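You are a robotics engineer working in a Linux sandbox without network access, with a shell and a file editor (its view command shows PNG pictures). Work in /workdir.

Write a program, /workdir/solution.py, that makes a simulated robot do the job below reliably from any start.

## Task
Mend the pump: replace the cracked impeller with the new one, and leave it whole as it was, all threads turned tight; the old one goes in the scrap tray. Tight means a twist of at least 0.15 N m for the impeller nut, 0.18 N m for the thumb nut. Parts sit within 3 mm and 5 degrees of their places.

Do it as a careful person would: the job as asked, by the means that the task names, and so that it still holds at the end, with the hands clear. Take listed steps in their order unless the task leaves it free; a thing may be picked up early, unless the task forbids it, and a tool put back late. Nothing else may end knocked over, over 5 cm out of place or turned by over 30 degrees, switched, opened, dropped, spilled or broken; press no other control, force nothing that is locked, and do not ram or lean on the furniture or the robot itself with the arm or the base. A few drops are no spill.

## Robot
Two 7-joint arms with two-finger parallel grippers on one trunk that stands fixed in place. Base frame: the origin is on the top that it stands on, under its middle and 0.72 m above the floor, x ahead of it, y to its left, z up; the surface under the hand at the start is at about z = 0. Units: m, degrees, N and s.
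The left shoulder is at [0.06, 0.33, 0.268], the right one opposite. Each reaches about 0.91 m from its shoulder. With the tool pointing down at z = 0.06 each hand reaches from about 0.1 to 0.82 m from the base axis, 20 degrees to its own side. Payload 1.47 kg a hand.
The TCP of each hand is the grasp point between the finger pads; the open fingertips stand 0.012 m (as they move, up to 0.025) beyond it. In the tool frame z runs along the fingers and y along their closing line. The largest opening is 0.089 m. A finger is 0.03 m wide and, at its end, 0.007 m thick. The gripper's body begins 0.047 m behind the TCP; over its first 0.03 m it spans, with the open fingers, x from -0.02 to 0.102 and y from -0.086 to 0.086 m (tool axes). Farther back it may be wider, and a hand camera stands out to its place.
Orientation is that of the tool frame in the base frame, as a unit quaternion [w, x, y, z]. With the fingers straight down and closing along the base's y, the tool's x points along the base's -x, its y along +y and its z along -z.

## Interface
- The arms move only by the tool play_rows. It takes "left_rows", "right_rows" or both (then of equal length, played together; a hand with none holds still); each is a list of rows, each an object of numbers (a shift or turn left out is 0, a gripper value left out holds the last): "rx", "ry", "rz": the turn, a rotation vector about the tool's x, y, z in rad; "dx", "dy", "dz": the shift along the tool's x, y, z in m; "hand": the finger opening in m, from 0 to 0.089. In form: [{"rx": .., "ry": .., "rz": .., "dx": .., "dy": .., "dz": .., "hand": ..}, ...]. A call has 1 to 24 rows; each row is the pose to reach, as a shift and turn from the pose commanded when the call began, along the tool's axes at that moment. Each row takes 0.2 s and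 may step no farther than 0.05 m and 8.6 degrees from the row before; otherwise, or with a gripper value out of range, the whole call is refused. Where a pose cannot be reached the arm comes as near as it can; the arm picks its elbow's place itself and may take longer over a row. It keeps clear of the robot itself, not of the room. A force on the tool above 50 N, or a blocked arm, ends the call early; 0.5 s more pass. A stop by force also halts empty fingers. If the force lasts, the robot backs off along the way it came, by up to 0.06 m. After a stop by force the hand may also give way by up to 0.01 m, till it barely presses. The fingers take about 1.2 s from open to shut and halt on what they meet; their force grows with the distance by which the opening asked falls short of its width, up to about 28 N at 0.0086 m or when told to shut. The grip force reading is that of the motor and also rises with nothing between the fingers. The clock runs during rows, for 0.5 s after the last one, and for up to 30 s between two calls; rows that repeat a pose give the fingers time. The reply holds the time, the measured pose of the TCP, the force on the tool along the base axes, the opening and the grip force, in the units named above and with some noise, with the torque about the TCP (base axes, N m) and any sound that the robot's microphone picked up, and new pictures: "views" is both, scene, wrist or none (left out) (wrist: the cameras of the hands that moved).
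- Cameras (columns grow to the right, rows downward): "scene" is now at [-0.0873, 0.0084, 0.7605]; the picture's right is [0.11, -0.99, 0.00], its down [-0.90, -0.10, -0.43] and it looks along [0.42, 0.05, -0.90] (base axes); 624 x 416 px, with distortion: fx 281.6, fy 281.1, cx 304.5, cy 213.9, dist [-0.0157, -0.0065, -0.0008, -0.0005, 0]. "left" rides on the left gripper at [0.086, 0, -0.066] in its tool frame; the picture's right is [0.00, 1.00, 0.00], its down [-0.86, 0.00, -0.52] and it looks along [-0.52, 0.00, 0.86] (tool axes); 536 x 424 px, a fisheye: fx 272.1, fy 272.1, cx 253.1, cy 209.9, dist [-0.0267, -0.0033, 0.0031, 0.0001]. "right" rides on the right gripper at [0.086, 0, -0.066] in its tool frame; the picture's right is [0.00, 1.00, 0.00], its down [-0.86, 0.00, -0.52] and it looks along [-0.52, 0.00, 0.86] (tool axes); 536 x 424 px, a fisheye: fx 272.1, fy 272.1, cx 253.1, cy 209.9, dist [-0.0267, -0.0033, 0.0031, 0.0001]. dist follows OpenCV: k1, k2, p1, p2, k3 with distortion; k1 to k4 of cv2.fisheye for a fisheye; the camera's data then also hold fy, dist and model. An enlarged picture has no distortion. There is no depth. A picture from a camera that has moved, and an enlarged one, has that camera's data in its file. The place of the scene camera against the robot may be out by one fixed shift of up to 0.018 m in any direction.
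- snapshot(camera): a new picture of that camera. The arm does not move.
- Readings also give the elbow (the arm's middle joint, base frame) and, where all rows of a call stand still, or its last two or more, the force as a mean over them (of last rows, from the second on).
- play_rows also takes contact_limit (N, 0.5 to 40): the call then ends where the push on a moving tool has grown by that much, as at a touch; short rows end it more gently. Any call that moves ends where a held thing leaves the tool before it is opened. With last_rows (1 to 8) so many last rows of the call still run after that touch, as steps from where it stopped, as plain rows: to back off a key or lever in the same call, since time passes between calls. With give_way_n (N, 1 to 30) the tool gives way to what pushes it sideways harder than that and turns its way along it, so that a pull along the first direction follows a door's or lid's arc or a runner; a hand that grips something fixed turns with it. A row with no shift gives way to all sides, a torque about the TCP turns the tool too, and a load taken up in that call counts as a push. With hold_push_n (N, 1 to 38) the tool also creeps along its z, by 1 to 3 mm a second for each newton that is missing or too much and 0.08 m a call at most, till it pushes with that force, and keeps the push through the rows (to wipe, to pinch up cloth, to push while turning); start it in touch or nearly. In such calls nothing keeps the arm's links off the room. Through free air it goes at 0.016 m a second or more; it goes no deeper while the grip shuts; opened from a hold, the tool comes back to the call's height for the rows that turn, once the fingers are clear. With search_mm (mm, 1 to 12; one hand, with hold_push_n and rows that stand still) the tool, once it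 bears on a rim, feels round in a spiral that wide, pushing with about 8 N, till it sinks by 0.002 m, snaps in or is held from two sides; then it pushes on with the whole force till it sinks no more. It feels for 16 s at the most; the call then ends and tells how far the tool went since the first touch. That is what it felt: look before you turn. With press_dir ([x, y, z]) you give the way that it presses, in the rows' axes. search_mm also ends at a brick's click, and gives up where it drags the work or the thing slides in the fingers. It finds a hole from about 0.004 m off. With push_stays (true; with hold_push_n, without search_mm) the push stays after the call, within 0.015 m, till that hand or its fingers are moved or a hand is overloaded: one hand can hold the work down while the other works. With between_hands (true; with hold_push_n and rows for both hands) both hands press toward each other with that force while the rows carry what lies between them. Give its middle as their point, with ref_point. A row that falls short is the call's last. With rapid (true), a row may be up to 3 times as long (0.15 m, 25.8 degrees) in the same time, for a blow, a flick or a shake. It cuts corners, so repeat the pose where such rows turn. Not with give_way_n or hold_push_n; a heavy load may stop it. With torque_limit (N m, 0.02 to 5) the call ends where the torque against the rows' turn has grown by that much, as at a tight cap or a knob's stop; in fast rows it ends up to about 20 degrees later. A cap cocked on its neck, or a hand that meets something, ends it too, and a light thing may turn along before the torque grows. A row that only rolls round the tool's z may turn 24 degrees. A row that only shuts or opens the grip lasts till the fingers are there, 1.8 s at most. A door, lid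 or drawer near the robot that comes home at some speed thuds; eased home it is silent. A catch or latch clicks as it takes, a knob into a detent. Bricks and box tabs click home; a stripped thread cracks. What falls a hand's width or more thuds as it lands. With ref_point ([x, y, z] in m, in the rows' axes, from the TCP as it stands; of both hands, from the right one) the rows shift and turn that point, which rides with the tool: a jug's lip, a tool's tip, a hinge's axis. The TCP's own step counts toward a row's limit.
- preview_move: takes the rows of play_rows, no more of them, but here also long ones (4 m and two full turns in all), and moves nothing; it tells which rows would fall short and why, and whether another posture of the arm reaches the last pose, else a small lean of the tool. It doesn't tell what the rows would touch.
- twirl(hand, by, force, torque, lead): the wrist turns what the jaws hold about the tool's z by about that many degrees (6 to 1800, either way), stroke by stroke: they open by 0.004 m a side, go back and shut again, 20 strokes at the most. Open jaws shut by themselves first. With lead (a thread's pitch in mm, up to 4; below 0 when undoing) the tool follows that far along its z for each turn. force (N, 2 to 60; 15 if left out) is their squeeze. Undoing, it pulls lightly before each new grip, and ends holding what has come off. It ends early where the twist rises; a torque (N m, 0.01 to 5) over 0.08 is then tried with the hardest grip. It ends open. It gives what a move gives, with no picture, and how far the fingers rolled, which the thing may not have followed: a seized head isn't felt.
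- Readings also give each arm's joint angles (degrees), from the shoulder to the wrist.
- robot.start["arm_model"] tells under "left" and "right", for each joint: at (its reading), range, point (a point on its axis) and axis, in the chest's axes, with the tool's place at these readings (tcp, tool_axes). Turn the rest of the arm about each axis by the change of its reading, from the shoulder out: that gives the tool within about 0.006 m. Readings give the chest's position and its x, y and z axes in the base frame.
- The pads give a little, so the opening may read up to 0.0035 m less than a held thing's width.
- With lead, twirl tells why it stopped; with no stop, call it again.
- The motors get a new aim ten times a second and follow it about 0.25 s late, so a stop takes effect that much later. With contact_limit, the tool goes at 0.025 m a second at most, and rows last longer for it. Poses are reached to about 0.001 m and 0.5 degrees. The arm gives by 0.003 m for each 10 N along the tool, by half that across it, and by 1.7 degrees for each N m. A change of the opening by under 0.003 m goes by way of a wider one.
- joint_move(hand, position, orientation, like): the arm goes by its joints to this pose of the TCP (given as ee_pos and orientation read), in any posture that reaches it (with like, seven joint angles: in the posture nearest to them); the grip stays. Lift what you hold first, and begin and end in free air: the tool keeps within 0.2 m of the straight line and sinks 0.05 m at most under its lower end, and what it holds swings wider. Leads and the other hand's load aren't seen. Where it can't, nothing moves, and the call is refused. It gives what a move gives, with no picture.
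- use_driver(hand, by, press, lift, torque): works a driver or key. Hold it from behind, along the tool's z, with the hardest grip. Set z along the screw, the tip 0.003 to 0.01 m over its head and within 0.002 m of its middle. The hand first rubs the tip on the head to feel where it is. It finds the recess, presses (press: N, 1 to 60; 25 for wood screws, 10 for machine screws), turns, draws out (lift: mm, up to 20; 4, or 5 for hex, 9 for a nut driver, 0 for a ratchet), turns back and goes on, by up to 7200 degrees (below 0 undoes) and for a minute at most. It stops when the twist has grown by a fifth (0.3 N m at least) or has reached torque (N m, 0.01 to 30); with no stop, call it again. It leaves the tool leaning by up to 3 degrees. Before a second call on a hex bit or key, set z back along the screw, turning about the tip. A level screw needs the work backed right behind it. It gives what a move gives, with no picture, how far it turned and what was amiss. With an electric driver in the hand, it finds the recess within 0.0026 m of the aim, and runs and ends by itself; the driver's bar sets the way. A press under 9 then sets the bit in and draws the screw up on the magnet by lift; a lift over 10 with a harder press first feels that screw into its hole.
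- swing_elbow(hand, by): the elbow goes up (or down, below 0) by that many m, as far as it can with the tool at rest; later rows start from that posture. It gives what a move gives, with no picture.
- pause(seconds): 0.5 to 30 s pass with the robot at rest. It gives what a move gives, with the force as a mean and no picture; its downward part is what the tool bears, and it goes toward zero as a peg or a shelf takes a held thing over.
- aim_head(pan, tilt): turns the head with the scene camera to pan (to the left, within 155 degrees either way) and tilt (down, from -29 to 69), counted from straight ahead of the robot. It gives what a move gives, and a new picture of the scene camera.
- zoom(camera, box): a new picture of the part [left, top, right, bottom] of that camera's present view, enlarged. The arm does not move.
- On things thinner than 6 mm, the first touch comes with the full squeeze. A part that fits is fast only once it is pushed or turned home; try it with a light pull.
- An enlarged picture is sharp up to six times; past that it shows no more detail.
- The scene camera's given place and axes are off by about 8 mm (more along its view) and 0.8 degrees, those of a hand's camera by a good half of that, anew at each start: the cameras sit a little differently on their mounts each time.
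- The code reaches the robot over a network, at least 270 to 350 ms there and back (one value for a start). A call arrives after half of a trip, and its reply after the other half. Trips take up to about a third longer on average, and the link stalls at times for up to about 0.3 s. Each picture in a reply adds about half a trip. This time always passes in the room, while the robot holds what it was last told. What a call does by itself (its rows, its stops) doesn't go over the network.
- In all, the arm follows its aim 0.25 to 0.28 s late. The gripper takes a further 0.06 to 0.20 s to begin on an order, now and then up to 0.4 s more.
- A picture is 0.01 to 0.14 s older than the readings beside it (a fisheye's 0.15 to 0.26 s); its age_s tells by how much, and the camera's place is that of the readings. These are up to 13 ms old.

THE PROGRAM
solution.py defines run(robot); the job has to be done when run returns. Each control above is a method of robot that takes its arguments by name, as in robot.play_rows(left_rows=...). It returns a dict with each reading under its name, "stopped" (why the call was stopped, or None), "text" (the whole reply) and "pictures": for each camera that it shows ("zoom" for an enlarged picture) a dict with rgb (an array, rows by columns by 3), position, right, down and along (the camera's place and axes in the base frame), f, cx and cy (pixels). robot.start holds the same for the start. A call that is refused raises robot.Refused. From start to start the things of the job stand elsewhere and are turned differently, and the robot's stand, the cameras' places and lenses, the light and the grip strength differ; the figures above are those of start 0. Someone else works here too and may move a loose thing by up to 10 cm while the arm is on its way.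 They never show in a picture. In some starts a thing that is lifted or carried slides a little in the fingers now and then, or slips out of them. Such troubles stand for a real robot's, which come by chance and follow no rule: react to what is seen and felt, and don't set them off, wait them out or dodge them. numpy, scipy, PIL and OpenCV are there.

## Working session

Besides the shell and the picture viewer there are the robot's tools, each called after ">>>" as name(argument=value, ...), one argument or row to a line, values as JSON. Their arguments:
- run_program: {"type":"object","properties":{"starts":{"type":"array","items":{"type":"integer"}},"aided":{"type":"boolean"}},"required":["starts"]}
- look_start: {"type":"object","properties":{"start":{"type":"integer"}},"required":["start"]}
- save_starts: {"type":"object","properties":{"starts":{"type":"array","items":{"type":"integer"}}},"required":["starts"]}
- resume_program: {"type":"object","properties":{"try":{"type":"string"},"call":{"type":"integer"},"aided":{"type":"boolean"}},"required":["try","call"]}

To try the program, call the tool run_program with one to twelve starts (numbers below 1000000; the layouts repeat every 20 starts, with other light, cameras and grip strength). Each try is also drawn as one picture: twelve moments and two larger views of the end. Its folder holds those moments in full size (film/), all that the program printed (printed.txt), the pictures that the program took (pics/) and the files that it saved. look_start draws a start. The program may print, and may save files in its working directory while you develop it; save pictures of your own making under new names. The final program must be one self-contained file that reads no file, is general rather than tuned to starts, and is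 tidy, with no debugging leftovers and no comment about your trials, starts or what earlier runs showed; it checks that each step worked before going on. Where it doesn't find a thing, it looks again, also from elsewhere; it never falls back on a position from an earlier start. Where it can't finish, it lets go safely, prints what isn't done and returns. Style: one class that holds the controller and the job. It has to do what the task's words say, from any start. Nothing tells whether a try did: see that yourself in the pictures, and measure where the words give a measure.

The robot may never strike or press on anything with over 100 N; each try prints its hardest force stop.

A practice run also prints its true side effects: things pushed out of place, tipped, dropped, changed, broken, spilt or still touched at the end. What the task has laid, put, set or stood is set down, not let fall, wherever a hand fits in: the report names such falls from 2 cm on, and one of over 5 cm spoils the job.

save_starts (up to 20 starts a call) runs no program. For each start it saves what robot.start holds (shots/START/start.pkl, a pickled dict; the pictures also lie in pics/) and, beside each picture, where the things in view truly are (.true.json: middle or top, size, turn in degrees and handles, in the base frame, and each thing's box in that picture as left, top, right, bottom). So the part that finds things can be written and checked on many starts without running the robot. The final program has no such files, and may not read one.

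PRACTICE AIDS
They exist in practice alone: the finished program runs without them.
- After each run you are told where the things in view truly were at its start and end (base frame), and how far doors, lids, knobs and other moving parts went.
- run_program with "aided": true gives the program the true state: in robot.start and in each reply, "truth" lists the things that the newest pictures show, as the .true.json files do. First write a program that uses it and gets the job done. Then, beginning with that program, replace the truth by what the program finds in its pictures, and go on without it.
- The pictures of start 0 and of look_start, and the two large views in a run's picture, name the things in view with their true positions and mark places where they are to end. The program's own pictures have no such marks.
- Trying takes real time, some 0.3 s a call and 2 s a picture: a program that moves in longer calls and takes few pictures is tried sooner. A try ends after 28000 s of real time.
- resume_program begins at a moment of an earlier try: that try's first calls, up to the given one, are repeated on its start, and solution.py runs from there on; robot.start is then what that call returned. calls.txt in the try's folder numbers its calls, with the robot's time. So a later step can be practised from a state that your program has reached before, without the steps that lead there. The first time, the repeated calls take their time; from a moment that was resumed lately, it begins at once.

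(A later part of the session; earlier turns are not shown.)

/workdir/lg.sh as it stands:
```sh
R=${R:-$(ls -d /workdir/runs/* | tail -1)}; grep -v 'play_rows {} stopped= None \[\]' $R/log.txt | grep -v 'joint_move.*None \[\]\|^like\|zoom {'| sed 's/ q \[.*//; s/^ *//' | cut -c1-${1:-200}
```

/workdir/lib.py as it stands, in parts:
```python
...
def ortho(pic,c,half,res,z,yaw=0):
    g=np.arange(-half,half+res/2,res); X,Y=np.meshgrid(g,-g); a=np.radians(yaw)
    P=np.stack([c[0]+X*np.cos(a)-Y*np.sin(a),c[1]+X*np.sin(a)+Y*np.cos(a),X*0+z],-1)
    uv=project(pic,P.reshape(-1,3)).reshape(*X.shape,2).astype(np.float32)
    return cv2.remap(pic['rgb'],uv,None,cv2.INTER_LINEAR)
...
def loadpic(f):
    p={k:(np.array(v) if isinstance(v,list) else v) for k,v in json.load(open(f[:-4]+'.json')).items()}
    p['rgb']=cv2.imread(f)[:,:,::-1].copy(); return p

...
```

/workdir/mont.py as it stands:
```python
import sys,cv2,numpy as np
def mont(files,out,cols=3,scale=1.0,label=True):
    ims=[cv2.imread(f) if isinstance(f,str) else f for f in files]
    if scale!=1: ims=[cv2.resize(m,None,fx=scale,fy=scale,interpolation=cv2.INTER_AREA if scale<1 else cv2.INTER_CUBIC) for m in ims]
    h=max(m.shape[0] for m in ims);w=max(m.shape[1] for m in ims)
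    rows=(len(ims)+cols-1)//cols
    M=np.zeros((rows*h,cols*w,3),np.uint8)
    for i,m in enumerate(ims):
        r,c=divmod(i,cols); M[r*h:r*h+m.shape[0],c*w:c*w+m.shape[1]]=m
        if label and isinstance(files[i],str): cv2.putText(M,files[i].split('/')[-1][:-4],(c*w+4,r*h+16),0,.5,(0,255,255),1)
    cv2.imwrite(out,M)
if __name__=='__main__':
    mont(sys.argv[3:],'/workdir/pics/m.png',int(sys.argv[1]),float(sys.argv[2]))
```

```bash
cd /workdir; bash lg.sh 330 | sed 's/ mean None//; s/ right / /; s/ z \[[^]]*\]//; s/(\[0.361, -0.28, 0.01\], -97.0, 0, \[0.0, 0.019\]),//' | awk '/^TRUTH/{printf " %s", substr($0,7); next}{printf "\n%s",$0}' | cut -c1-330
```

```text
[1] t=428.3 pause {'seconds': 0.5} stopped= None ['stops so far: 2, the hardest at 51 N']
[2] t=430.0 play_rows {} stopped= None ['stops so far: 2, the hardest at 51 N']
cmd [ 0.1896 -0.1822  0.23  ] 50 [ 0.1884 -0.1833  0.233 ] yaw 49.9 F [-0.1, 0.2, -0.1] T [0.02, 0.02, 0.0] gap 0.0504 0.0
[3] t=431.5 joint_move {'hand': 'right', 'position': [0.24231027431515229, -0.11576467949458133, 0.23], 'orientation': [0.0, 0.8870108331782217, 0.4617486132350339, 0.0], 'like': [49.60734657027536, -38.61775619751037, -1.931923334009449e-18, 150.02660035086294, -0.0013036403943230196, 68.59009461418445, -5.4032197457924]} stopp
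right [ 0.2421 -0.1158  0.2299] yaw 54.8 F [0.4, 0.5, -0.5] T [0.0, 0.01, 0.03] gap 0.0504 0.1
[4] t=433.2 play_rows {} stopped= None ['stops so far: 2, the hardest at 51 N']
cmd [ 0.2423 -0.1158  0.074 ] 55 [ 0.2444 -0.1167  0.0741] yaw 55.0 F [0.2, 0.4, 0.0] T [-0.01, -0.02, 0.0] gap 0.0397 0.0
[5] t=434.6 play_rows {} stopped= None ['stops so far: 2, the hardest at 51 N']
cmd [ 0.2423 -0.1158  0.044 ] 55 [ 0.2422 -0.1166  0.0444] yaw 55.0 F [0.1, 1.0, 1.1] T [-0.02, 0.02, -0.01] gap 0.0397 0.1
[6] t=436.3 play_rows {} stopped= None ['stops so far: 2, the hardest at 51 N']
cmd [ 0.2423 -0.1158  0.044 ] 55 mean [0.05, -0.01, 0.36] [ 0.2422 -0.1167  0.0446] yaw 55.0 F [0.3, 0.1, 0.4] T [0.0, -0.01, 0.03] gap 0.022 27.8
[7] t=438.3 play_rows {} stopped= None ['stops so far: 2, the hardest at 51 N']
cmd [ 0.2423 -0.1158  0.27  ] 55 [ 0.2397 -0.1182  0.2731] yaw 55.0 F [-0.3, 0.4, -0.6] T [0.01, 0.07, 0.01] gap 0.022 28.2 [([0.243, -0.117, 0.243], -5.0, 0, [0.228, 0.259])]
[8] t=440.4 joint_move {'hand': 'right', 'position': [0.2758, 0.1485, 0.23], 'orientation': [0.0, 0.9238795325112867, 0.3826834323650897, 0.0], 'like': [65.72838958122317, 10.450099508730407, 1.9396754639151427e-18, 103.77293777043693, 0.00035606757162867577, 65.77590147138814, 20.71889297912047]} stopped= None ['stops so far: 2
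right [0.2752 0.1483 0.23  ] yaw 45.0 F [-0.6, -0.2, -0.2] T [0.08, -0.06, 0.01] gap 0.022 27.7 [([0.279, 0.149, 0.201], -15.0, 0, [0.186, 0.216])]
[10] t=442.3 play_rows {} stopped= None ['stops so far: 2, the hardest at 51 N']
cmd [0.2758 0.1485 0.172 ] 45 [0.2744 0.1485 0.1731] yaw 44.9 F [-0.8, -0.3, -0.4] T [-0.01, -0.02, -0.01] gap 0.022 27.3
[11] t=445.4 play_rows {'contact_limit': 5} stopped= stopped in row 11 (right hand): the force on the tool changed by as much as was asked; the commanded pose now lies on the row's line, as far along as the tool got ['stops so far: 2, the hardest at 51 N', "stopped in row 11 (right hand): the force on the tool changed by as much
cmd [0.2758 0.1485 0.1455] 45 [0.2752 0.148  0.1455] yaw 44.9 F [-0.5, -1.0, 0.5] T [-0.01, 0.0, -0.01] gap 0.022 28.2 [([0.279, 0.148, 0.116], -15.0, 0, [0.101, 0.131])]
[12] t=447.4 play_rows {} stopped= None ['stops so far: 2, the hardest at 51 N']
cmd [0.2758 0.1485 0.2   ] 45 [0.2752 0.1481 0.2001] yaw 44.9 F [-0.2, 0.3, -0.2] T [0.0, 0.03, 0.04] gap 0.0396 0.1 [([0.278, 0.148, 0.095], -15.0, 0, [0.08, 0.11])]
[14] t=449.2 play_rows {} stopped= None ['stops so far: 2, the hardest at 51 N']
cmd [0.2758 0.1485 0.23  ] 45 [0.2734 0.1469 0.2315] yaw 44.9 F [-0.4, 1.5, -0.8] T [0.01, 0.03, -0.01] gap 0.0396 0.0
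[15] t=451.6 joint_move {'hand': 'right', 'position': [0.361, -0.361, 0.23], 'orientation': [0.0, 0.9238795325112867, 0.3826834323650897, 0.0], 'like': [-5.877759422298809, -33.64791775207572, 1.763363777505843e-18, 146.9282780970218, -0.0010748048720169326, 66.71857842318828, -50.88829322969378]} stopped= None ['stops so far: 2
right [ 0.3608 -0.3615  0.2297] yaw 44.9 F [0.1, 0.7, 0.3] T [-0.03, 0.04, 0.01] gap 0.0396 0.1
[16] t=453.6 play_rows {} stopped= None ['stops so far: 2, the hardest at 51 N']
cmd [ 0.361 -0.361  0.058] 45 [ 0.3586 -0.3597  0.0571] yaw 44.9 F [-0.2, 0.1, -0.6] T [-0.02, 0.01, 0.02] gap 0.0396 0.0
[17] t=455.1 play_rows {} stopped= None ['stops so far: 2, the hardest at 51 N']
cmd [ 0.361 -0.361  0.028] 45 [ 0.3593 -0.3616  0.029 ] yaw 44.9 F [0.0, 0.7, -0.3] T [-0.01, 0.03, 0.02] gap 0.0396 0.0
[18] t=456.7 play_rows {} stopped= None ['stops so far: 2, the hardest at 51 N']
cmd [ 0.361 -0.361  0.028] 45 mean [-0.27, 0.03, 0.12] [ 0.3596 -0.3614  0.0291] yaw 45.0 F [0.3, 0.8, -0.1] T [0.03, 0.01, 0.0] gap 0.0249 28.5
[19] t=459.0 play_rows {} stopped= None ['stops so far: 2, the hardest at 51 N']
cmd [ 0.361 -0.361  0.27 ] 45 [ 0.3603 -0.3582  0.2695] yaw 45.0 F [0.8, -0.6, -1.2] T [0.01, 0.0, 0.02] gap 0.0249 28.0 [([0.361, -0.357, 0.251], -106.0, 0, [0.24, 0.262])]
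[20] t=462.2 joint_move {'hand': 'right', 'position': [0.2758, 0.1485, 0.23], 'orientation': [0.0, 0.8433914458128856, 0.5372996083468238, 0.0], 'like': [65.7278316241494, 10.449914536069576, -5.850830452322326e-19, 103.77317900181006, 0.0003560652338550511, 65.77584521270482, 0.7183350135791736]} stopped= None ['stops so far: 2
right [0.2762 0.1478 0.2298] yaw 64.8 F [0.4, 0.5, -0.6] T [-0.02, 0.0, 0.03] gap 0.0249 27.6
[21] t=465.2 play_rows {} stopped= None ['stops so far: 2, the hardest at 51 N']
cmd [0.2758 0.1485 0.23  ] 215 [0.2754 0.1487 0.2307] yaw -144.8 F [0.5, -0.9, -0.9] T [-0.02, 0.04, 0.01] gap 0.0249 27.8
[22] t=466.6 play_rows {} stopped= None ['stops so far: 2, the hardest at 51 N']
cmd [0.2758 0.1485 0.158 ] 215 [0.2773 0.1492 0.1587] yaw -144.8 F [0.4, 0.2, 0.2] T [0.0, -0.01, 0.03] gap 0.0249 27.8
[23] t=469.2 play_rows {'contact_limit': 4} stopped= stopped in row 9 (right hand): the force on the tool changed by as much as was asked; the commanded pose now lies on the row's line, as far along as the tool got ['stops so far: 2, the hardest at 51 N', "stopped in row 9 (right hand): the force on the tool changed by as much a
cmd [0.2758 0.1485 0.1452] 215 [0.2765 0.1489 0.1452] yaw -144.8 F [1.3, 0.3, 0.9] T [0.0, -0.04, -0.02] gap 0.0249 27.9 [([0.276, 0.148, 0.126], 64.0, 0, [0.116, 0.137])]
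[24] t=470.6 play_rows {} stopped= None ['stops so far: 2, the hardest at 51 N']
cmd [0.2758 0.1485 0.1442] 215 mean [1.82, 3.04, 0.21] [0.2765 0.1488 0.1452] yaw -144.8 F [2.3, 3.2, 0.3] T [-0.1, -0.08, -0.02] gap 0.0249 27.6 [([0.276, 0.148, 0.126], 64.0, 0, [0.116, 0.137])]
[25] t=474.5 play_rows {'torque_limit': 0.08} stopped= None ['stops so far: 2, the hardest at 51 N']
cmd [0.2758 0.1485 0.1434] -85 [0.2759 0.1493 0.1445] yaw -85.1 F [1.6, 3.1, 0.4] T [0.06, 0.02, -0.01] gap 0.0249 12.2 [([0.276, 0.148, 0.126], 125.0, 0, [0.115, 0.136])]
[26] t=478.5 play_rows {} stopped= None ['stops so far: 2, the hardest at 51 N']
cmd [0.2758 0.1485 0.1434] 215 [0.2756 0.1491 0.1432] yaw -144.8 F [0.2, -0.5, -0.9] T [0.01, 0.0, 0.01] gap 0.0371 0.1
[27] t=482.8 play_rows {'torque_limit': 0.08} stopped= None ['stops so far: 2, the hardest at 51 N']
cmd [0.2758 0.1485 0.1425] -85 [0.2755 0.1487 0.1421] yaw -85.1 F [-0.1, 3.2, 0.5] T [0.05, 0.03, 0.02] gap 0.0248 10.7 [([0.276, 0.148, 0.125], -175.0, 0, [0.114, 0.135])]
[28] t=487.0 play_rows {} stopped= None ['stops so far: 2, the hardest at 51 N']
cmd [0.2758 0.1485 0.1425] 215 [0.2766 0.1492 0.1428] yaw -144.7 F [-0.1, 0.4, 0.4] T [-0.02, 0.01, -0.01] gap 0.0371 0.2
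[29] t=491.3 play_rows {'torque_limit': 0.08} stopped= None ['stops so far: 2, the hardest at 51 N']
cmd [0.2758 0.1485 0.1417] -85 [0.2757 0.1494 0.1413] yaw -85.1 F [-0.2, 4.0, -0.4] T [0.09, 0.02, 0.03] gap 0.0249 10.9 [([0.276, 0.148, 0.124], -115.0, 0, [0.113, 0.134])]
[30] t=495.5 play_rows {} stopped= None ['stops so far: 2, the hardest at 51 N']
cmd [0.2758 0.1485 0.1417] 215 [0.2759 0.1492 0.141 ] yaw -144.8 F [1.0, 0.1, 0.5] T [0.02, 0.05, 0.0] gap 0.0373 0.0
[31] t=499.8 play_rows {'torque_limit': 0.08} stopped= None ['stops so far: 2, the hardest at 51 N']
cmd [0.2758 0.1485 0.1409] -85 [0.2757 0.1487 0.1406] yaw -85.1 F [-0.2, 1.8, 0.2] T [0.04, 0.04, 0.0] gap 0.025 10.9 [([0.276, 0.148, 0.123], -55.0, 0, [0.113, 0.134])]
[32] t=504.0 play_rows {} stopped= None ['stops so far: 2, the hardest at 51 N']
cmd [0.2758 0.1485 0.1409] 215 [0.2758 0.1481 0.1413] yaw -144.9 F [-0.4, -0.4, 0.4] T [-0.01, 0.01, 0.01] gap 0.0373 0.1
[33] t=508.3 play_rows {'torque_limit': 0.08} stopped= None ['stops so far: 2, the hardest at 51 N']
cmd [0.2758 0.1485 0.14  ] -85 [0.2757 0.1486 0.1405] yaw -84.9 F [-1.6, -0.1, 1.0] T [0.0, -0.03, 0.03] gap 0.0245 11.0 [([0.276, 0.148, 0.122], 6.0, 0, [0.112, 0.133])]
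[34] t=512.5 play_rows {} stopped= None ['stops so far: 2, the hardest at 51 N']
cmd [0.2758 0.1485 0.14  ] 215 [0.276  0.1493 0.1397] yaw -144.7 F [0.6, 0.2, 0.0] T [0.01, 0.0, 0.03] gap 0.0374 0.1
[35] t=516.9 play_rows {'torque_limit': 0.08} stopped= None ['stops so far: 2, the hardest at 51 N']
cmd [0.2758 0.1485 0.1392] -85 [0.2757 0.1492 0.1389] yaw -85.3 F [-2.7, 1.8, -0.4] T [0.06, -0.01, 0.0] gap 0.0248 10.3 [([0.276, 0.148, 0.121], 66.0, 0, [0.111, 0.132])]
[36] t=521.2 play_rows {} stopped= None ['stops so far: 2, the hardest at 51 N']
cmd [0.2758 0.1485 0.1392] 215 [0.2757 0.1491 0.1386] yaw -145.0 F [-0.7, 1.2, -0.1] T [0.02, 0.0, 0.0] gap 0.0373 0.0
[37] t=525.5 play_rows {'torque_limit': 0.08} stopped= None ['stops so far: 2, the hardest at 51 N']
cmd [0.2758 0.1485 0.1384] -85 [0.2755 0.1488 0.1379] yaw -85.2 F [-0.3, 0.3, 1.0] T [0.05, 0.01, -0.03] gap 0.0247 11.1 [([0.276, 0.148, 0.121], 126.0, 0, [0.11, 0.131])]
[38] t=529.9 play_rows {} stopped= None ['stops so far: 2, the hardest at 51 N']
cmd [0.2758 0.1485 0.1384] 215 [0.2765 0.1487 0.1389] yaw -145.1 F [-0.7, 0.6, -0.5] T [0.0, 0.0, 0.0] gap 0.0376 0.1
[39] t=532.2 play_rows {'torque_limit': 0.08} stopped= stopped in row 6 (right hand): the torque grew by the amount asked; the commanded pose is now the measured one ['stops so far: 2, the hardest at 51 N', 'stopped in row 6 (right hand): the torque grew by the amount asked; the commanded pose is now the measured one']
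cmd [0.2753 0.1486 0.1384] 152 [0.2753 0.1486 0.1384] yaw 151.8 F [-0.6, 0.1, 0.9] T [-0.06, -0.03, -0.06] gap 0.0242 10.0 [([0.276, 0.148, 0.121], 73.0, 0, [0.11, 0.131])]
[40] t=534.1 play_rows {} stopped= None ['stops so far: 2, the hardest at 51 N']
cmd [0.2753 0.1486 0.1384] 125 [0.2761 0.1488 0.138 ] yaw 125.1 F [0.3, -0.3, 0.0] T [-0.01, 0.01, 0.02] gap 0.0366 0.0 [([0.276, 0.148, 0.121], 73.0, 0, [0.11, 0.131])]
[41] t=536.0 play_rows {} stopped= None ['stops so far: 2, the hardest at 51 N']
cmd [0.2753 0.1486 0.1384] 125 mean [-0.62, -0.65, 0.6] [0.2756 0.1487 0.1379] yaw 125.1 F [-0.9, -0.5, 1.4] T [-0.06, 0.01, 0.02] gap 0.0249 28.2
[42] t=537.2 play_rows {} stopped= None ['stops so far: 2, the hardest at 51 N']
cmd [0.2753 0.1486 0.1384] 122 [0.2756 0.1487 0.1379] yaw 122.3 F [-2.8, -2.5, 0.0] T [0.04, -0.03, 0.02] gap 0.0249 27.8 [([0.276, 0.148, 0.12], 70.0, 0, [0.11, 0.131])]
[43] t=538.5 play_rows {} stopped= None ['stops so far: 2, the hardest at 51 N']
cmd [0.2753 0.1486 0.1384] 119 [0.2756 0.1487 0.1379] yaw 119.1 F [-0.4, -0.1, 0.4] T [0.02, 0.02, 0.01] gap 0.0249 27.8 [([0.276, 0.148, 0.12], 67.0, 0, [0.11, 0.131])]
[44] t=539.7 play_rows {} stopped= None ['stops so far: 2, the hardest at 51 N']
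cmd [0.2753 0.1486 0.1384] 116 [0.2756 0.1488 0.1379] yaw 116.2 F [0.7, 0.5, -0.1] T [0.09, -0.12, 0.05] gap 0.0249 27.8 [([0.276, 0.148, 0.12], 64.0, 0, [0.11, 0.131])]
[45] t=541.7 play_rows {} stopped= None ['stops so far: 2, the hardest at 51 N']
cmd [0.2753 0.1486 0.1384] 113 [0.2756 0.1487 0.1379] yaw 113.0 F [-1.4, -0.5, 0.1] T [0.03, -0.04, 0.02] gap 0.0249 28.0 [([0.276, 0.148, 0.12], 61.0, 0, [0.11, 0.131])]
[46] t=543.0 play_rows {} stopped= None ['stops so far: 2, the hardest at 51 N']
cmd [0.2753 0.1486 0.1384] 110 [0.2756 0.1487 0.1379] yaw 110.4 F [-2.9, -1.2, -0.2] T [0.05, -0.12, 0.08] gap 0.0249 27.9 [([0.276, 0.148, 0.12], 59.0, 0, [0.11, 0.131])]
[47] t=544.2 play_rows {} stopped= None ['stops so far: 2, the hardest at 51 N']
cmd [0.2753 0.1486 0.1384] 107 [0.2756 0.1486 0.1378] yaw 107.4 F [-0.6, 0.3, -1.3] T [0.02, 0.0, 0.13] gap 0.0249 27.8 [([0.276, 0.148, 0.12], 57.0, 0, [0.11, 0.131])]
[48] t=545.5 play_rows {} stopped= None ['stops so far: 2, the hardest at 51 N']
cmd [0.2753 0.1486 0.1384] 104 [0.2757 0.1485 0.1379] yaw 104.3 F [-0.6, -2.4, 0.0] T [0.0, 0.03, 0.17] gap 0.0242 28.4 [([0.276, 0.148, 0.12], 56.0, 0, [0.11, 0.131])]
[49] t=546.8 play_rows {} stopped= None ['stops so far: 2, the hardest at 51 N']
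cmd [0.2753 0.1486 0.1384] 101 [0.2757 0.1485 0.1379] yaw 101.3 F [-0.3, -0.7, -1.5] T [0.06, -0.21, 0.02] gap 0.0242 27.7 [([0.276, 0.148, 0.12], 54.0, 0, [0.11, 0.131])]
[50] t=548.0 play_rows {} stopped= None ['stops so far: 2, the hardest at 51 N']
cmd [0.2753 0.1486 0.1384] 98 [0.2757 0.1485 0.138 ] yaw 98.4 F [0.1, 0.2, 0.1] T [0.02, -0.13, 0.14] gap 0.0242 28.0 [([0.276, 0.148, 0.12], 52.0, 0, [0.11, 0.131])]
[51] t=549.3 play_rows {} stopped= None ['stops so far: 2, the hardest at 51 N']
cmd [0.2753 0.1486 0.1384] 95 [0.2757 0.1483 0.138 ] yaw 95.6 F [0.4, 4.2, -2.7] T [0.04, -0.09, 0.2] gap 0.0242 28.2 [([0.276, 0.148, 0.12], 50.0, 0, [0.11, 0.131])]
[52] t=550.5 play_rows {} stopped= None ['stops so far: 2, the hardest at 51 N']
cmd [0.2753 0.1486 0.1384] 92 [0.2757 0.1483 0.1381] yaw 92.8 F [0.3, 1.7, -2.1] T [-0.04, 0.06, 0.31] gap 0.0242 27.6 [([0.276, 0.148, 0.12], 48.0, 0, [0.11, 0.131])]
[53] t=551.8 play_rows {} stopped= None ['stops so far: 2, the hardest at 51 N']
cmd [0.2753 0.1486 0.1384] 89 [0.2757 0.1484 0.1382] yaw 89.6 F [1.1, -1.8, -0.8] T [-0.11, 0.03, 0.3] gap 0.0243 27.7 [([0.276, 0.148, 0.12], 46.0, 0, [0.11, 0.131])]
[54] t=553.0 play_rows {} stopped= None ['stops so far: 2, the hardest at 51 N']
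cmd [0.2753 0.1486 0.1384] 86 [0.2758 0.1486 0.1382] yaw 86.6 F [0.0, -0.6, 0.3] T [-0.08, -0.21, 0.22] gap 0.0243 27.5 [([0.276, 0.148, 0.12], 44.0, 0, [0.11, 0.131])]
[55] t=554.3 play_rows {} stopped= None ['stops so far: 2, the hardest at 51 N']
cmd [0.2753 0.1486 0.1384] 83 [0.2758 0.1487 0.1382] yaw 83.7 F [-0.2, 2.0, -0.4] T [0.01, -0.14, 0.39] gap 0.0243 27.9 [([0.276, 0.148, 0.12], 43.0, 0, [0.11, 0.131])]
[56] t=555.5 play_rows {} stopped= None ['stops so far: 2, the hardest at 51 N']
cmd [0.2753 0.1486 0.1384] 80 [0.2757 0.1481 0.1382] yaw 80.6 F [-0.2, 1.4, 0.2] T [0.13, 0.11, 0.24] gap 0.0248 27.6 [([0.276, 0.148, 0.12], 42.0, 0, [0.11, 0.131])]
[57] t=556.8 play_rows {} stopped= None ['stops so far: 2, the hardest at 51 N']
cmd [0.2753 0.1486 0.1384] 77 [0.2755 0.1476 0.1381] yaw 77.8 F [0.0, 1.0, -1.0] T [0.0, -0.12, 0.32] gap 0.0248 27.5 [([0.276, 0.148, 0.12], 42.0, 0, [0.11, 0.131])]
[58] t=558.0 play_rows {} stopped= None ['stops so far: 2, the hardest at 51 N']
cmd [0.2753 0.1486 0.1384] 74 [0.2754 0.1475 0.1381] yaw 74.5 F [0.4, -0.4, -1.2] T [-0.03, -0.04, 0.29] gap 0.0248 27.6 [([0.276, 0.148, 0.12], 42.0, 0, [0.11, 0.131])]
[59] t=559.3 play_rows {} stopped= None ['stops so far: 2, the hardest at 51 N']
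cmd [0.2753 0.1486 0.1384] 71 [0.2754 0.1477 0.1382] yaw 71.7 F [-2.5, -0.8, -1.5] T [-0.06, -0.1, 0.23] gap 0.0248 28.7 [([0.276, 0.148, 0.12], 42.0, 0, [0.11, 0.131])]
[60] t=560.5 play_rows {} stopped= None ['stops so far: 2, the hardest at 51 N']
< truncated lines 117-157 >
... [-0.5, 0.6, -0.5] T [0.02, 0.01, 0.02] gap 0.0448 0.1
[85] t=598.7 play_rows {} stopped= None ['stops so far: 2, the hardest at 51 N']
cmd [ 0.36  -0.199  0.027] 45 [ 0.3599 -0.1984  0.0253] yaw 45.0 F [0.2, -0.7, 0.5] T [-0.02, 0.02, 0.0] gap 0.0448 0.0
[86] t=600.4 play_rows {} stopped= None ['stops so far: 2, the hardest at 51 N']
cmd [ 0.36  -0.199  0.027] 45 mean [0.09, 0.03, 0.24] [ 0.3598 -0.1985  0.0255] yaw 45.0 F [-0.1, -0.3, -0.3] T [0.02, 0.01, -0.01] gap 0.0273 28.0
[87] t=602.6 play_rows {} stopped= None ['stops so far: 2, the hardest at 51 N']
cmd [ 0.36  -0.199  0.27 ] 45 [ 0.3596 -0.2004  0.2715] yaw 45.0 F [0.8, -0.6, -1.0] T [0.02, 0.01, -0.02] gap 0.0273 27.9
[88] t=605.3 joint_move {'hand': 'right', 'position': [0.23125227278524751, 0.1039522727852475, 0.23], 'orientation': [0.0, 0.8191520442889919, 0.573576436351046, 0.0], 'like': [68.46738625253177, -0.5399952813638488, 1.3524403015242002e-21, 117.24703268538943, 0.00015683570557342434, 63.291901357125404, -1.5425567803603042]} st
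right [0.2325 0.1034 0.2301] yaw 70.0 F [0.2, -0.2, -0.6] T [0.03, 0.01, -0.02] gap 0.0273 28.1
[89] t=608.4 play_rows {} stopped= None ['stops so far: 2, the hardest at 51 N']
cmd [0.2313 0.104  0.23  ] 220 [0.231  0.1052 0.2298] yaw -140.1 F [-0.5, -0.8, 0.0] T [-0.04, 0.01, -0.01] gap 0.0273 28.0
[90] t=609.6 play_rows {} stopped= None ['stops so far: 2, the hardest at 51 N']
cmd [0.2313 0.104  0.187 ] 220 [0.2301 0.1041 0.1875] yaw -140.1 F [0.0, -0.2, -0.5] T [-0.02, -0.02, -0.02] gap 0.0273 27.8
[91] t=612.3 play_rows {'contact_limit': 4} stopped= stopped in row 9 (right hand): the force on the tool changed by as much as was asked; the commanded pose now lies on the row's line, as far along as the tool got ['stops so far: 2, the hardest at 51 N', "stopped in row 9 (right hand): the force on the tool changed by as much a
cmd [0.2313 0.104  0.1734] 220 [0.231  0.1039 0.1734] yaw -140.1 F [0.6, 0.1, 0.6] T [-0.04, -0.04, 0.0] gap 0.0273 27.8 [ ([0.231, 0.104, 0.157], 82.0, 0, [0.147, 0.167])]
[92] t=613.8 play_rows {} stopped= None ['stops so far: 2, the hardest at 51 N']
cmd [0.2313 0.104  0.1724] 220 mean [-0.04, 0.12, 0.23] [0.231  0.1039 0.1734] yaw -140.1 F [0.1, 1.1, 0.1] T [0.0, -0.05, 0.0] gap 0.0273 27.9 [ ([0.231, 0.104, 0.157], 82.0, 0, [0.147, 0.167])]
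[93] t=617.6 play_rows {'torque_limit': 0.08} stopped= None ['stops so far: 2, the hardest at 51 N']
cmd [0.2313 0.104  0.1714] -80 [0.2312 0.1038 0.172 ] yaw -79.9 F [-0.6, -0.6, 3.1] T [-0.03, 0.0, 0.02] gap 0.0273 9.7 [ ([0.231, 0.104, 0.156], 143.0, 0, [0.146, 0.165])]
[94] t=621.9 play_rows {} stopped= None ['stops so far: 2, the hardest at 51 N']
cmd [0.2313 0.104  0.1714] 220 [0.2312 0.1035 0.1716] yaw -140.0 F [0.1, 0.5, 0.1] T [0.02, 0.01, 0.0] gap 0.0405 0.1
[95] t=626.1 play_rows {'torque_limit': 0.08} stopped= None ['stops so far: 2, the hardest at 51 N']
cmd [0.2313 0.104  0.1703] -80 [0.2314 0.1036 0.1707] yaw -80.2 F [-0.3, -0.9, 0.5] T [-0.02, 0.02, -0.02] gap 0.0273 8.3 [ ([0.231, 0.104, 0.155], -156.0, 0, [0.145, 0.164])]
[96] t=630.4 play_rows {} stopped= None ['stops so far: 2, the hardest at 51 N']
cmd [0.2313 0.104  0.1703] 220 [0.2311 0.1044 0.1701] yaw -139.9 F [0.8, -0.3, 0.3] T [-0.01, 0.02, 0.0] gap 0.0397 0.1
[97] t=634.6 play_rows {'torque_limit': 0.08} stopped= None ['stops so far: 2, the hardest at 51 N']
cmd [0.2313 0.104  0.1693] -80 [0.2311 0.1044 0.1695] yaw -80.2 F [0.8, 0.2, 0.8] T [-0.03, -0.01, 0.0] gap 0.027 8.0 [ ([0.231, 0.104, 0.154], -96.0, 0, [0.144, 0.163])]
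[98] t=638.9 play_rows {} stopped= None ['stops so far: 2, the hardest at 51 N']
cmd [0.2313 0.104  0.1693] 220 [0.2313 0.1049 0.1691] yaw -139.8 F [-0.2, -0.3, 0.3] T [0.02, 0.0, 0.04] gap 0.0396 0.2
[99] t=643.3 play_rows {'torque_limit': 0.08} stopped= None ['stops so far: 2, the hardest at 51 N']
cmd [0.2313 0.104  0.1682] -80 [0.2311 0.1044 0.1679] yaw -80.2 F [0.2, 3.3, 0.9] T [-0.01, -0.02, 0.04] gap 0.0267 8.5 [ ([0.231, 0.104, 0.153], -36.0, 0, [0.143, 0.162])]
[100] t=647.6 play_rows {} stopped= None ['stops so far: 2, the hardest at 51 N']
cmd [0.2313 0.104  0.1682] 220 [0.2311 0.1039 0.1683] yaw -139.8 F [-0.1, 0.2, -0.2] T [-0.02, 0.01, 0.03] gap 0.0396 0.1
[101] t=651.8 play_rows {'torque_limit': 0.08} stopped= None ['stops so far: 2, the hardest at 51 N']
cmd [0.2313 0.104  0.1672] -80 [0.2314 0.1039 0.1673] yaw -80.3 F [-0.2, -2.4, 0.6] T [0.01, -0.02, 0.03] gap 0.0271 8.6 [ ([0.231, 0.104, 0.152], 24.0, 0, [0.142, 0.161])]
[102] t=656.1 play_rows {} stopped= None ['stops so far: 2, the hardest at 51 N']
cmd [0.2313 0.104  0.1672] 220 [0.2315 0.1041 0.1682] yaw -139.7 F [0.1, -0.2, 0.7] T [-0.01, -0.01, -0.02] gap 0.0404 0.0
[103] t=660.4 play_rows {'torque_limit': 0.08} stopped= None ['stops so far: 2, the hardest at 51 N']
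cmd [0.2313 0.104  0.1662] -80 [0.2313 0.1039 0.1669] yaw -80.1 F [-0.6, -0.3, 0.8] T [0.02, -0.01, -0.02] gap 0.0267 8.1 [ ([0.231, 0.104, 0.151], 85.0, 0, [0.141, 0.16])]
[104] t=664.4 play_rows {} stopped= None ['stops so far: 2, the hardest at 51 N']
cmd [0.2313 0.104  0.1662] 220 [0.2318 0.1028 0.1674] yaw -139.7 F [-0.2, 0.7, 0.5] T [-0.01, 0.0, -0.04] gap 0.0393 0.0
[105] t=668.6 play_rows {'torque_limit': 0.08} stopped= None ['stops so far: 2, the hardest at 51 N']
cmd [0.2313 0.104  0.1651] -80 [0.2312 0.104  0.1665] yaw -80.1 F [-0.1, 3.2, -0.6] T [0.05, 0.03, 0.03] gap 0.0268 8.7 [ ([0.231, 0.104, 0.15], 145.0, 0, [0.14, 0.159])]
[106] t=672.9 play_rows {} stopped= None ['stops so far: 2, the hardest at 51 N']
cmd [0.2313 0.104  0.1651] 220 [0.2306 0.1037 0.1659] yaw -139.9 F [-0.9, 0.8, 0.5] T [0.0, -0.01, -0.01] gap 0.04 0.1
[107] t=675.3 play_rows {'torque_limit': 0.08} stopped= stopped in row 6 (right hand): the torque grew by the amount asked; the commanded pose is now the measured one ['stops so far: 2, the hardest at 51 N', 'stopped in row 6 (right hand): the torque grew by the amount asked; the commanded pose is now the measured one']
cmd [0.2309 0.1041 0.1657] 149 [0.2309 0.1041 0.1657] yaw 148.5 F [0.1, -0.5, 0.7] T [-0.04, 0.07, -0.07] gap 0.0272 8.7 [ ([0.231, 0.104, 0.149], 72.0, 0, [0.14, 0.159])]
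[108] t=677.0 play_rows {} stopped= None ['stops so far: 2, the hardest at 51 N']
cmd [0.2309 0.1041 0.1657] 130 [0.2306 0.1042 0.1654] yaw 130.0 F [0.2, -0.2, 0.4] T [0.02, 0.01, 0.02] gap 0.0396 0.1 [ ([0.231, 0.104, 0.149], 72.0, 0, [0.14, 0.159])]
[109] t=678.6 play_rows {} stopped= None ['stops so far: 2, the hardest at 51 N']
cmd [0.2309 0.1041 0.1657] 130 mean [0.44, 0.7, -0.05] [0.2309 0.1044 0.1657] yaw 130.2 F [1.1, 1.4, 0.0] T [0.04, -0.06, 0.03] gap 0.0281 28.0
[110] t=679.9 play_rows {} stopped= None ['stops so far: 2, the hardest at 51 N']
cmd [0.2309 0.1041 0.1657] 127 [0.231  0.1044 0.1656] yaw 127.2 F [0.8, -0.1, 0.2] T [0.0, -0.01, 0.13] gap 0.0281 28.1 [ ([0.231, 0.104, 0.149], 69.0, 0, [0.14, 0.159])]
[111] t=681.1 play_rows {} stopped= None ['stops so far: 2, the hardest at 51 N']
cmd [0.2309 0.1041 0.1657] 124 [0.2308 0.1046 0.1656] yaw 124.5 F [3.4, 3.1, 0.2] T [-0.01, 0.03, 0.11] gap 0.0281 27.8 [ ([0.231, 0.104, 0.149], 67.0, 0, [0.14, 0.159])]
[112] t=682.4 play_rows {} stopped= None ['stops so far: 2, the hardest at 51 N']
cmd [0.2309 0.1041 0.1657] 121 [0.231  0.1043 0.1656] yaw 121.4 F [2.3, 2.3, 0.9] T [0.03, 0.01, 0.12] gap 0.0278 28.4 [ ([0.231, 0.104, 0.149], 67.0, 0, [0.14, 0.159])]
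[113] t=683.6 play_rows {} stopped= None ['stops so far: 2, the hardest at 51 N']
cmd [0.2309 0.1041 0.1657] 118 [0.2309 0.1046 0.1657] yaw 118.5 F [0.9, 1.8, -0.9] T [0.03, -0.06, 0.12] gap 0.0278 28.0 [ ([0.231, 0.104, 0.149], 67.0, 0, [0.14, 0.159])]
[114] t=684.9 play_rows {} stopped= None ['stops so far: 2, the hardest at 51 N']
cmd [0.2309 0.1041 0.1657] 115 [0.2312 0.104  0.1657] yaw 115.3 F [1.3, 1.7, -2.8] T [0.04, 0.02, 0.04] gap 0.0271 28.4 [ ([0.231, 0.104, 0.149], 67.0, 0, [0.14, 0.159])]
[115] t=686.1 play_rows {} stopped= None ['stops so far: 2, the hardest at 51 N']
cmd [0.2309 0.1041 0.1657] 112 [0.2312 0.1041 0.1657] yaw 112.4 F [1.9, 1.6, -3.8] T [0.01, 0.05, 0.2] gap 0.0271 28.0 [ ([0.231, 0.104, 0.149], 65.0, 0, [0.14, 0.159])]
[116] t=687.4 play_rows {} stopped= None ['stops so far: 2, the hardest at 51 N']
cmd [0.2309 0.1041 0.1657] 109 [0.2311 0.1043 0.1657] yaw 109.5 F [2.9, 2.3, -0.6] T [-0.05, -0.02, 0.23] gap 0.0268 28.2 [ ([0.231, 0.104, 0.149], 64.0, 0, [0.14, 0.159])]
[117] t=688.6 play_rows {} stopped= None ['stops so far: 2, the hardest at 51 N']
cmd [0.2309 0.1041 0.1657] 106 [0.2311 0.1045 0.1657] yaw 106.5 F [2.2, 0.7, -0.6] T [0.0, -0.03, 0.29] gap 0.0268 28.4 [ ([0.231, 0.104, 0.149], 62.0, 0, [0.14, 0.159])]
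[118] t=689.9 play_rows {} stopped= None ['stops so far: 2, the hardest at 51 N']
cmd [0.2309 0.1041 0.1657] 103 [0.2311 0.1044 0.1657] yaw 103.9 F [3.7, 3.8, 0.3] T [0.0, 0.03, 0.36] gap 0.0268 28.4 [ ([0.231, 0.104, 0.149], 60.0, 0, [0.14, 0.159])]
[119] t=691.1 play_rows {} stopped= None ['stops so far: 2, the hardest at 51 N']
cmd [0.2309 0.1041 0.1657] 100 [0.2311 0.1044 0.1658] yaw 100.9 F [4.0, 4.0, -0.2] T [0.03, -0.19, 0.37] gap 0.0278 27.3 [ ([0.231, 0.104, 0.149], 58.0, 0, [0.14, 0.159])]
[120] t=692.4 play_rows {} stopped= None ['stops so far: 2, the hardest at 51 N']
cmd [0.2309 0.1041 0.1657] 97 [0.2311 0.1045 0.1658] yaw 97.9 F [1.0, 0.1, 1.0] T [0.02, 0.1, 0.29] gap 0.0278 28.2 [ ([0.231, 0.104, 0.149], 57.0, 0, [0.14, 0.159])]
[121] t=693.6 play_rows {} stopped= None ['stops so far: 2, the hardest at 51 N']
cmd [0.2309 0.1041 0.1657] 94 [0.2312 0.1046 0.1657] yaw 94.8 F [0.4, 0.0, -0.7] T [0.05, 0.12, 0.27] gap 0.0275 27.2 [ ([0.231, 0.104, 0.149], 56.0, 0, [0.14, 0.159])]
[122] t=694.9 play_rows {} stopped= None ['stops so far: 2, the hardest at 51 N']
cmd [0.2309 0.1041 0.1657] 91 [0.2312 0.1046 0.1657] yaw 91.5 F [1.1, 0.0, -0.7] T [-0.02, -0.13, 0.31] gap 0.0275 27.8 [ ([0.231, 0.104, 0.149], 56.0, 0, [0.14, 0.159])]
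[123] t=696.2 play_rows {} stopped= None ['stops so far: 2, the hardest at 51 N']
cmd [0.2309 0.1041 0.1657] 88 [0.2313 0.1043 0.1657] yaw 88.5 F [2.4, 1.8, 0.4] T [-0.03, -0.01, 0.24] gap 0.0275 27.8 [ ([0.231, 0.104, 0.149], 56.0, 0, [0.14, 0.159])]
[124] t=698.2 play_rows {} stopped= None ['stops so far: 2, the hardest at 51 N']
cmd [0.2309 0.1041 0.1657] 85 [0.2313 0.1039 0.1657] yaw 85.4 F [0.5, -0.9, -2.4] T [0.01, -0.03, 0.17] gap 0.0279 28.4 [ ([0.231, 0.104, 0.149], 56.0, 0, [0.14, 0.159])]
[125] t=699.4 play_rows {} stopped= None ['stops so far: 2, the hardest at 51 N']
cmd [0.2309 0.1041 0.1657] 82 [0.2313 0.104  0.1659] yaw 82.5 F [1.2, 0.3, -3.1] T [0.02, 0.04, 0.16] gap 0.0278 27.7 [ ([0.231, 0.104, 0.149], 56.0, 0, [0.14, 0.159])]
[126] t=700.7 play_rows {} stopped= None ['stops so far: 2, the hardest at 51 N']
cmd [0.2309 0.1041 0.1657] 79 [0.2313 0.104  0.1661] yaw 79.1 F [1.7, 0.7, -0.7] T [0.01, -0.01, 0.14] gap 0.0278 27.8 [ ([0.231, 0.104, 0.149], 56.0, 0, [0.14, 0.159])]
[127] t=702.0 play_rows {} stopped= None ['stops so far: 2, the hardest at 51 N']
cmd [0.2309 0.1041 0.1657] 76 [0.2313 0.1042 0.1662] yaw 76.0 F [2.7, 2.2, -3.4] T [0.0, -0.03, 0.11] gap 0.0278 27.8 [ ([0.231, 0.104, 0.149], 56.0, 0, [0.14, 0.159])]
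[128] t=703.2 play_rows {} stopped= None ['stops so far: 2, the hardest at 51 N']
cmd [0.2309 0.1041 0.1657] 73 [0.2312 0.104  0.1662] yaw 73.5 F [2.4, 0.9, -1.9] T [-0.04, -0.01, 0.19] gap 0.0271 28.4 [ ([0.231, 0.104, 0.149], 56.0, 0, [0.14, 0.159])]
[129] t=704.5 play_rows {} stopped= None ['stops so far: 2, the hardest at 51 N']
cmd [0.2309 0.1041 0.1657] 70 [0.2311 0.104  0.1663] yaw 70.8 F [1.2, -0.6, -1.1] T [0.06, 0.11, 0.33] gap 0.0265 27.6 [ ([0.231, 0.104, 0.149], 56.0, 0, [0.14, 0.159])]
[130] t=705.7 play_rows {} stopped= None ['stops so far: 2, the hardest at 51 N']
cmd [0.2309 0.1041 0.1657] 67 [0.231  0.1038 0.1664] yaw 68.0 F [3.0, -0.5, -0.4] T [0.01, 0.04, 0.31] gap 0.0272 28.4 [ ([0.231, 0.104, 0.149], 55.0, 0, [0.14, 0.159])]
[131] t=707.0 play_rows {} stopped= None ['stops so far: 2, the hardest at 51 N']
cmd [0.2309 0.1041 0.1657] 64 [0.2309 0.1035 0.1664] yaw 64.7 F [3.4, 1.3, -0.3] T [0.06, 0.13, 0.29] gap 0.0276 28.0 [ ([0.231, 0.104, 0.149], 55.0, 0, [0.14, 0.159])]
[132] t=708.2 play_rows {} stopped= None ['stops so far: 2, the hardest at 51 N']
cmd [0.2309 0.1041 0.1657] 61 [0.231  0.1038 0.1664] yaw 61.5 F [3.9, -2.0, 0.9] T [-0.06, -0.06, 0.34] gap 0.0276 28.3 [ ([0.231, 0.104, 0.149], 55.0, 0, [0.14, 0.159])]
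[133] t=709.5 play_rows {} stopped= None ['stops so far: 2, the hardest at 51 N']
cmd [0.2309 0.1041 0.1657] 58 [0.2311 0.104  0.1665] yaw 58.7 F [3.0, -0.9, 0.2] T [-0.02, -0.08, 0.27] gap 0.0276 27.5 [ ([0.231, 0.104, 0.149], 55.0, 0, [0.14, 0.159])]
[134] t=710.7 play_rows {} stopped= None ['stops so far: 2, the hardest at 51 N']
cmd [0.2309 0.1041 0.1657] 55 [0.2312 0.1041 0.1665] yaw 55.4 F [3.0, -0.8, 1.3] T [-0.04, -0.04, 0.25] gap 0.028 27.8 [ ([0.231, 0.104, 0.149], 54.0, 0, [0.14, 0.159])]
[135] t=712.0 play_rows {} stopped= None ['stops so far: 2, the hardest at 51 N']
cmd [0.2309 0.1041 0.1657] 52 [0.2311 0.104  0.1666] yaw 52.5 F [2.5, 0.5, -1.4] T [0.01, 0.01, 0.16] gap 0.028 28.0 [ ([0.231, 0.104, 0.149], 54.0, 0, [0.14, 0.159])]
[136] t=713.2 play_rows {} stopped= None ['stops so far: 2, the hardest at 51 N']
cmd [0.2309 0.1041 0.1657] 49 [0.2315 0.1045 0.1666] yaw 49.2 F [1.9, -1.8, 0.8] T [0.0, 0.08, 0.0] gap 0.0277 27.4 [ ([0.231, 0.104, 0.149], 54.0, 0, [0.14, 0.159])]
[137] t=714.5 play_rows {} stopped= None ['stops so far: 2, the hardest at 51 N']
cmd [0.2309 0.1041 0.1657] 46 [0.2313 0.1043 0.1667] yaw 46.3 F [0.8, -2.8, 0.6] T [0.04, 0.06, 0.13] gap 0.0277 27.5 [ ([0.231, 0.104, 0.149], 54.0, 0, [0.14, 0.159])]
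[138] t=715.7 play_rows {} stopped= None ['stops so far: 2, the hardest at 51 N']
cmd [0.2309 0.1041 0.1657] 43 [0.2314 0.1042 0.1668] yaw 43.3 F [0.8, -1.1, -0.5] T [0.03, -0.12, 0.01] gap 0.0271 27.6 [ ([0.231, 0.104, 0.149], 54.0, 0, [0.14, 0.159])]
[139] t=717.0 play_rows {} stopped= None ['stops so far: 2, the hardest at 51 N']
cmd [0.2309 0.1041 0.1657] 40 [0.2314 0.1041 0.1668] yaw 40.6 F [2.8, 0.8, -0.3] T [0.06, 0.11, 0.15] gap 0.0271 27.9 [ ([0.231, 0.104, 0.149], 54.0, 0, [0.14, 0.159])]
[140] t=718.2 play_rows {} stopped= None ['stops so far: 2, the hardest at 51 N']
cmd [0.2309 0.1041 0.1657] 37 [0.2313 0.104  0.1667] yaw 37.7 F [3.3, -0.2, -0.8] T [0.0, 0.03, 0.28] gap 0.0271 28.2 [ ([0.231, 0.104, 0.149], 54.0, 0, [0.14, 0.159])]
[141] t=719.5 play_rows {} stopped= None ['stops so far: 2, the hardest at 51 N']
cmd [0.2309 0.1041 0.1657] 34 [0.2308 0.1036 0.1667] yaw 34.8 F [2.3, 0.4, -0.2] T [-0.18, -0.06, 0.44] gap 0.0271 28.1 [ ([0.231, 0.104, 0.149], 54.0, 0, [0.14, 0.159])]
[142] t=722.3 play_rows {} stopped= None ['stops so far: 2, the hardest at 51 N']
cmd [0.2309 0.1041 0.23  ] 34 [0.2295 0.1049 0.2299] yaw 34.1 F [-0.8, 0.3, -0.2] T [-0.01, 0.0, -0.02] gap 0.0405 0.1 [ ([0.231, 0.104, 0.149], 54.0, 0, [0.14, 0.159])]
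```

```bash
cd /workdir; sed -n '/^\[67\]/,/^\[84\]/p' runs/010_start3/log.txt | grep -v '^like\|zoom {\|stopped= None' | sed 's/ q \[.*//; s/^ *//; s/mean None right//' | cut -c1-150 | tail -22; grep -o "heard: [a-z]*" runs/0*/log.txt | sort | uniq -c
python3 - <<'E'
from lib import *
from mont import mont
import glob
c=np.array([0.2758,0.1485])
R='runs/009_start3/pics/'
def o(f,c,half,z,yaw=45,step=.005):
    im=ortho(loadpic(f),c,half,half/230,z,yaw)[:,:,::-1].copy()
    for k in np.arange(-20,21)*step:
        for l in np.arange(-20,21)*step: cv2.circle(im,(int(round(230+k/half*230)),int(round(230+l/half*230))),1,(0,255,0) if k or l else (0,0,255),-1)
    return im
Z=sorted(glob.glob('runs/010_start3/pics/*zoom.png')); print(Z)
mont([o(R+'220_zoom.png',c,.015,.102),o(R+'195_zoom.png',c,.025,.11),o(R+'226_zoom.png',[.2423,-.1158],.05,.008,-5,.01)]+[cv2.resize(cv2.imread(z),(461,461)) for z in Z[-6:]][:1]+[cv2.resize(cv2.imread(z),(461,461)) for z in Z[-4:]],'pics/m.png',4)
E
```

```text
cmd [0.2753 0.1486 0.23  ] 50  [0.2747 0.1488 0.2269] yaw 50.2 z [ 0.0035 -0.0028] F [-0.4, 0.3, 0.1] T [0.0, -0.01, 0.0] gap 0.0367 0.0
TRUTH [([0.276, 0.148, 0.12], 41.0, 0, [0.11, 0.131])]
TRUTH [([0.278, 0.148, 0.095], -15.0, 0, [0.08, 0.11])]
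cmd [0.2753 0.1486 0.23  ] 50 mean [-0.42, -0.13, -0.13] right [0.2747 0.1493 0.227 ] yaw 50.2 z [ 0.0035 -0.0028] F [-0.9, -0.9, -0.3] T [-0.02, 0.01
right [ 0.4009 -0.059   0.2303] yaw 45.3 z [-0.0026  0.0011] F [0.2, 0.3, -0.1] T [0.01, -0.02, -0.03] gap 0.0367 0.1
cmd [ 0.401 -0.06   0.124] 45  [ 0.4016 -0.0619  0.1246] yaw 44.8 z [-0.0026  0.0011] F [-0.3, -0.4, 0.0] T [0.01, 0.02, 0.0] gap 0.0397 0.1
cmd [ 0.401 -0.06   0.094] 45  [ 0.3997 -0.0609  0.0938] yaw 44.9 z [-0.0045  0.0003] F [0.0, 0.3, 0.3] T [0.0, -0.03, 0.01] gap 0.0397 0.2
cmd [ 0.401 -0.06   0.094] 45 mean [-0.14, 0.18, 0.12] right [ 0.3999 -0.0615  0.0936] yaw 44.8 z [-0.0026  0.0011] F [-0.2, 0.1, 0.7] T [0.01, 0.0, 0
cmd [ 0.401 -0.06   0.27 ] 45  [ 0.3976 -0.0629  0.2697] yaw 44.8 z [-0.0045  0.0003] F [0.4, 0.5, -1.3] T [0.01, 0.03, 0.01] gap 0.0247 27.3
TRUTH [([0.399, -0.062, 0.22], -135.0, 0, [0.176, 0.263])]
right [0.2751 0.1488 0.2698] yaw 45.0 z [-0.0018 -0.0008] F [-0.2, -0.3, -0.6] T [0.01, 0.01, 0.0] gap 0.0247 27.9
cmd [0.2758 0.1485 0.195 ] 45  [0.2749 0.1475 0.1955] yaw 45.0 z [-0.0018 -0.0008] F [0.0, 0.3, -1.6] T [0.0, 0.01, 0.01] gap 0.0247 27.8
[80] t=589.2 play_rows {'contact_limit': 5} stopped= stopped in row 6 (right hand): the force on the tool changed by as much as was asked; the command
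cmd [0.2758 0.1485 0.1863] 45  [0.275  0.1481 0.1863] yaw 45.0 z [-0.0018 -0.0008] F [-1.1, -1.9, -0.9] T [0.02, 0.0, 0.06] gap 0.0247 28.1
TRUTH [([0.277, 0.15, 0.136], -135.0, 0, [0.093, 0.18])]
cmd [0.2758 0.1485 0.22  ] 45  [0.2749 0.1483 0.2201] yaw 45.0 z [-0.0008  0.0018] F [-0.7, -0.7, 0.9] T [0.0, 0.01, -0.01] gap 0.0403 0.2
TRUTH [([0.276, 0.149, 0.117], -135.0, 0, [0.073, 0.16])]
cmd [0.2758 0.1485 0.23  ] 45  [0.2749 0.1482 0.2293] yaw 45.0 z [-0.0018 -0.0008] F [0.7, 0.3, 0.1] T [-0.02, 0.02, -0.02] gap 0.0403 0.1
right [ 0.36   -0.1987  0.2301] yaw 45.0 z [-0.0018 -0.0008] F [0.6, -1.4, -0.1] T [0.03, 0.02, -0.02] gap 0.0403 0.1
      1 runs/009_start3/log.txt:heard: thud
['runs/010_start3/pics/228_zoom.png', 'runs/010_start3/pics/238_zoom.png', 'runs/010_start3/pics/242_zoom.png', 'runs/010_start3/pics/302_zoom.png', 'runs/010_start3/pics/310_zoom.png', 'runs/010_start3/pics/311_zoom.png', 'runs/010_start3/pics/313_zoom.png']
```

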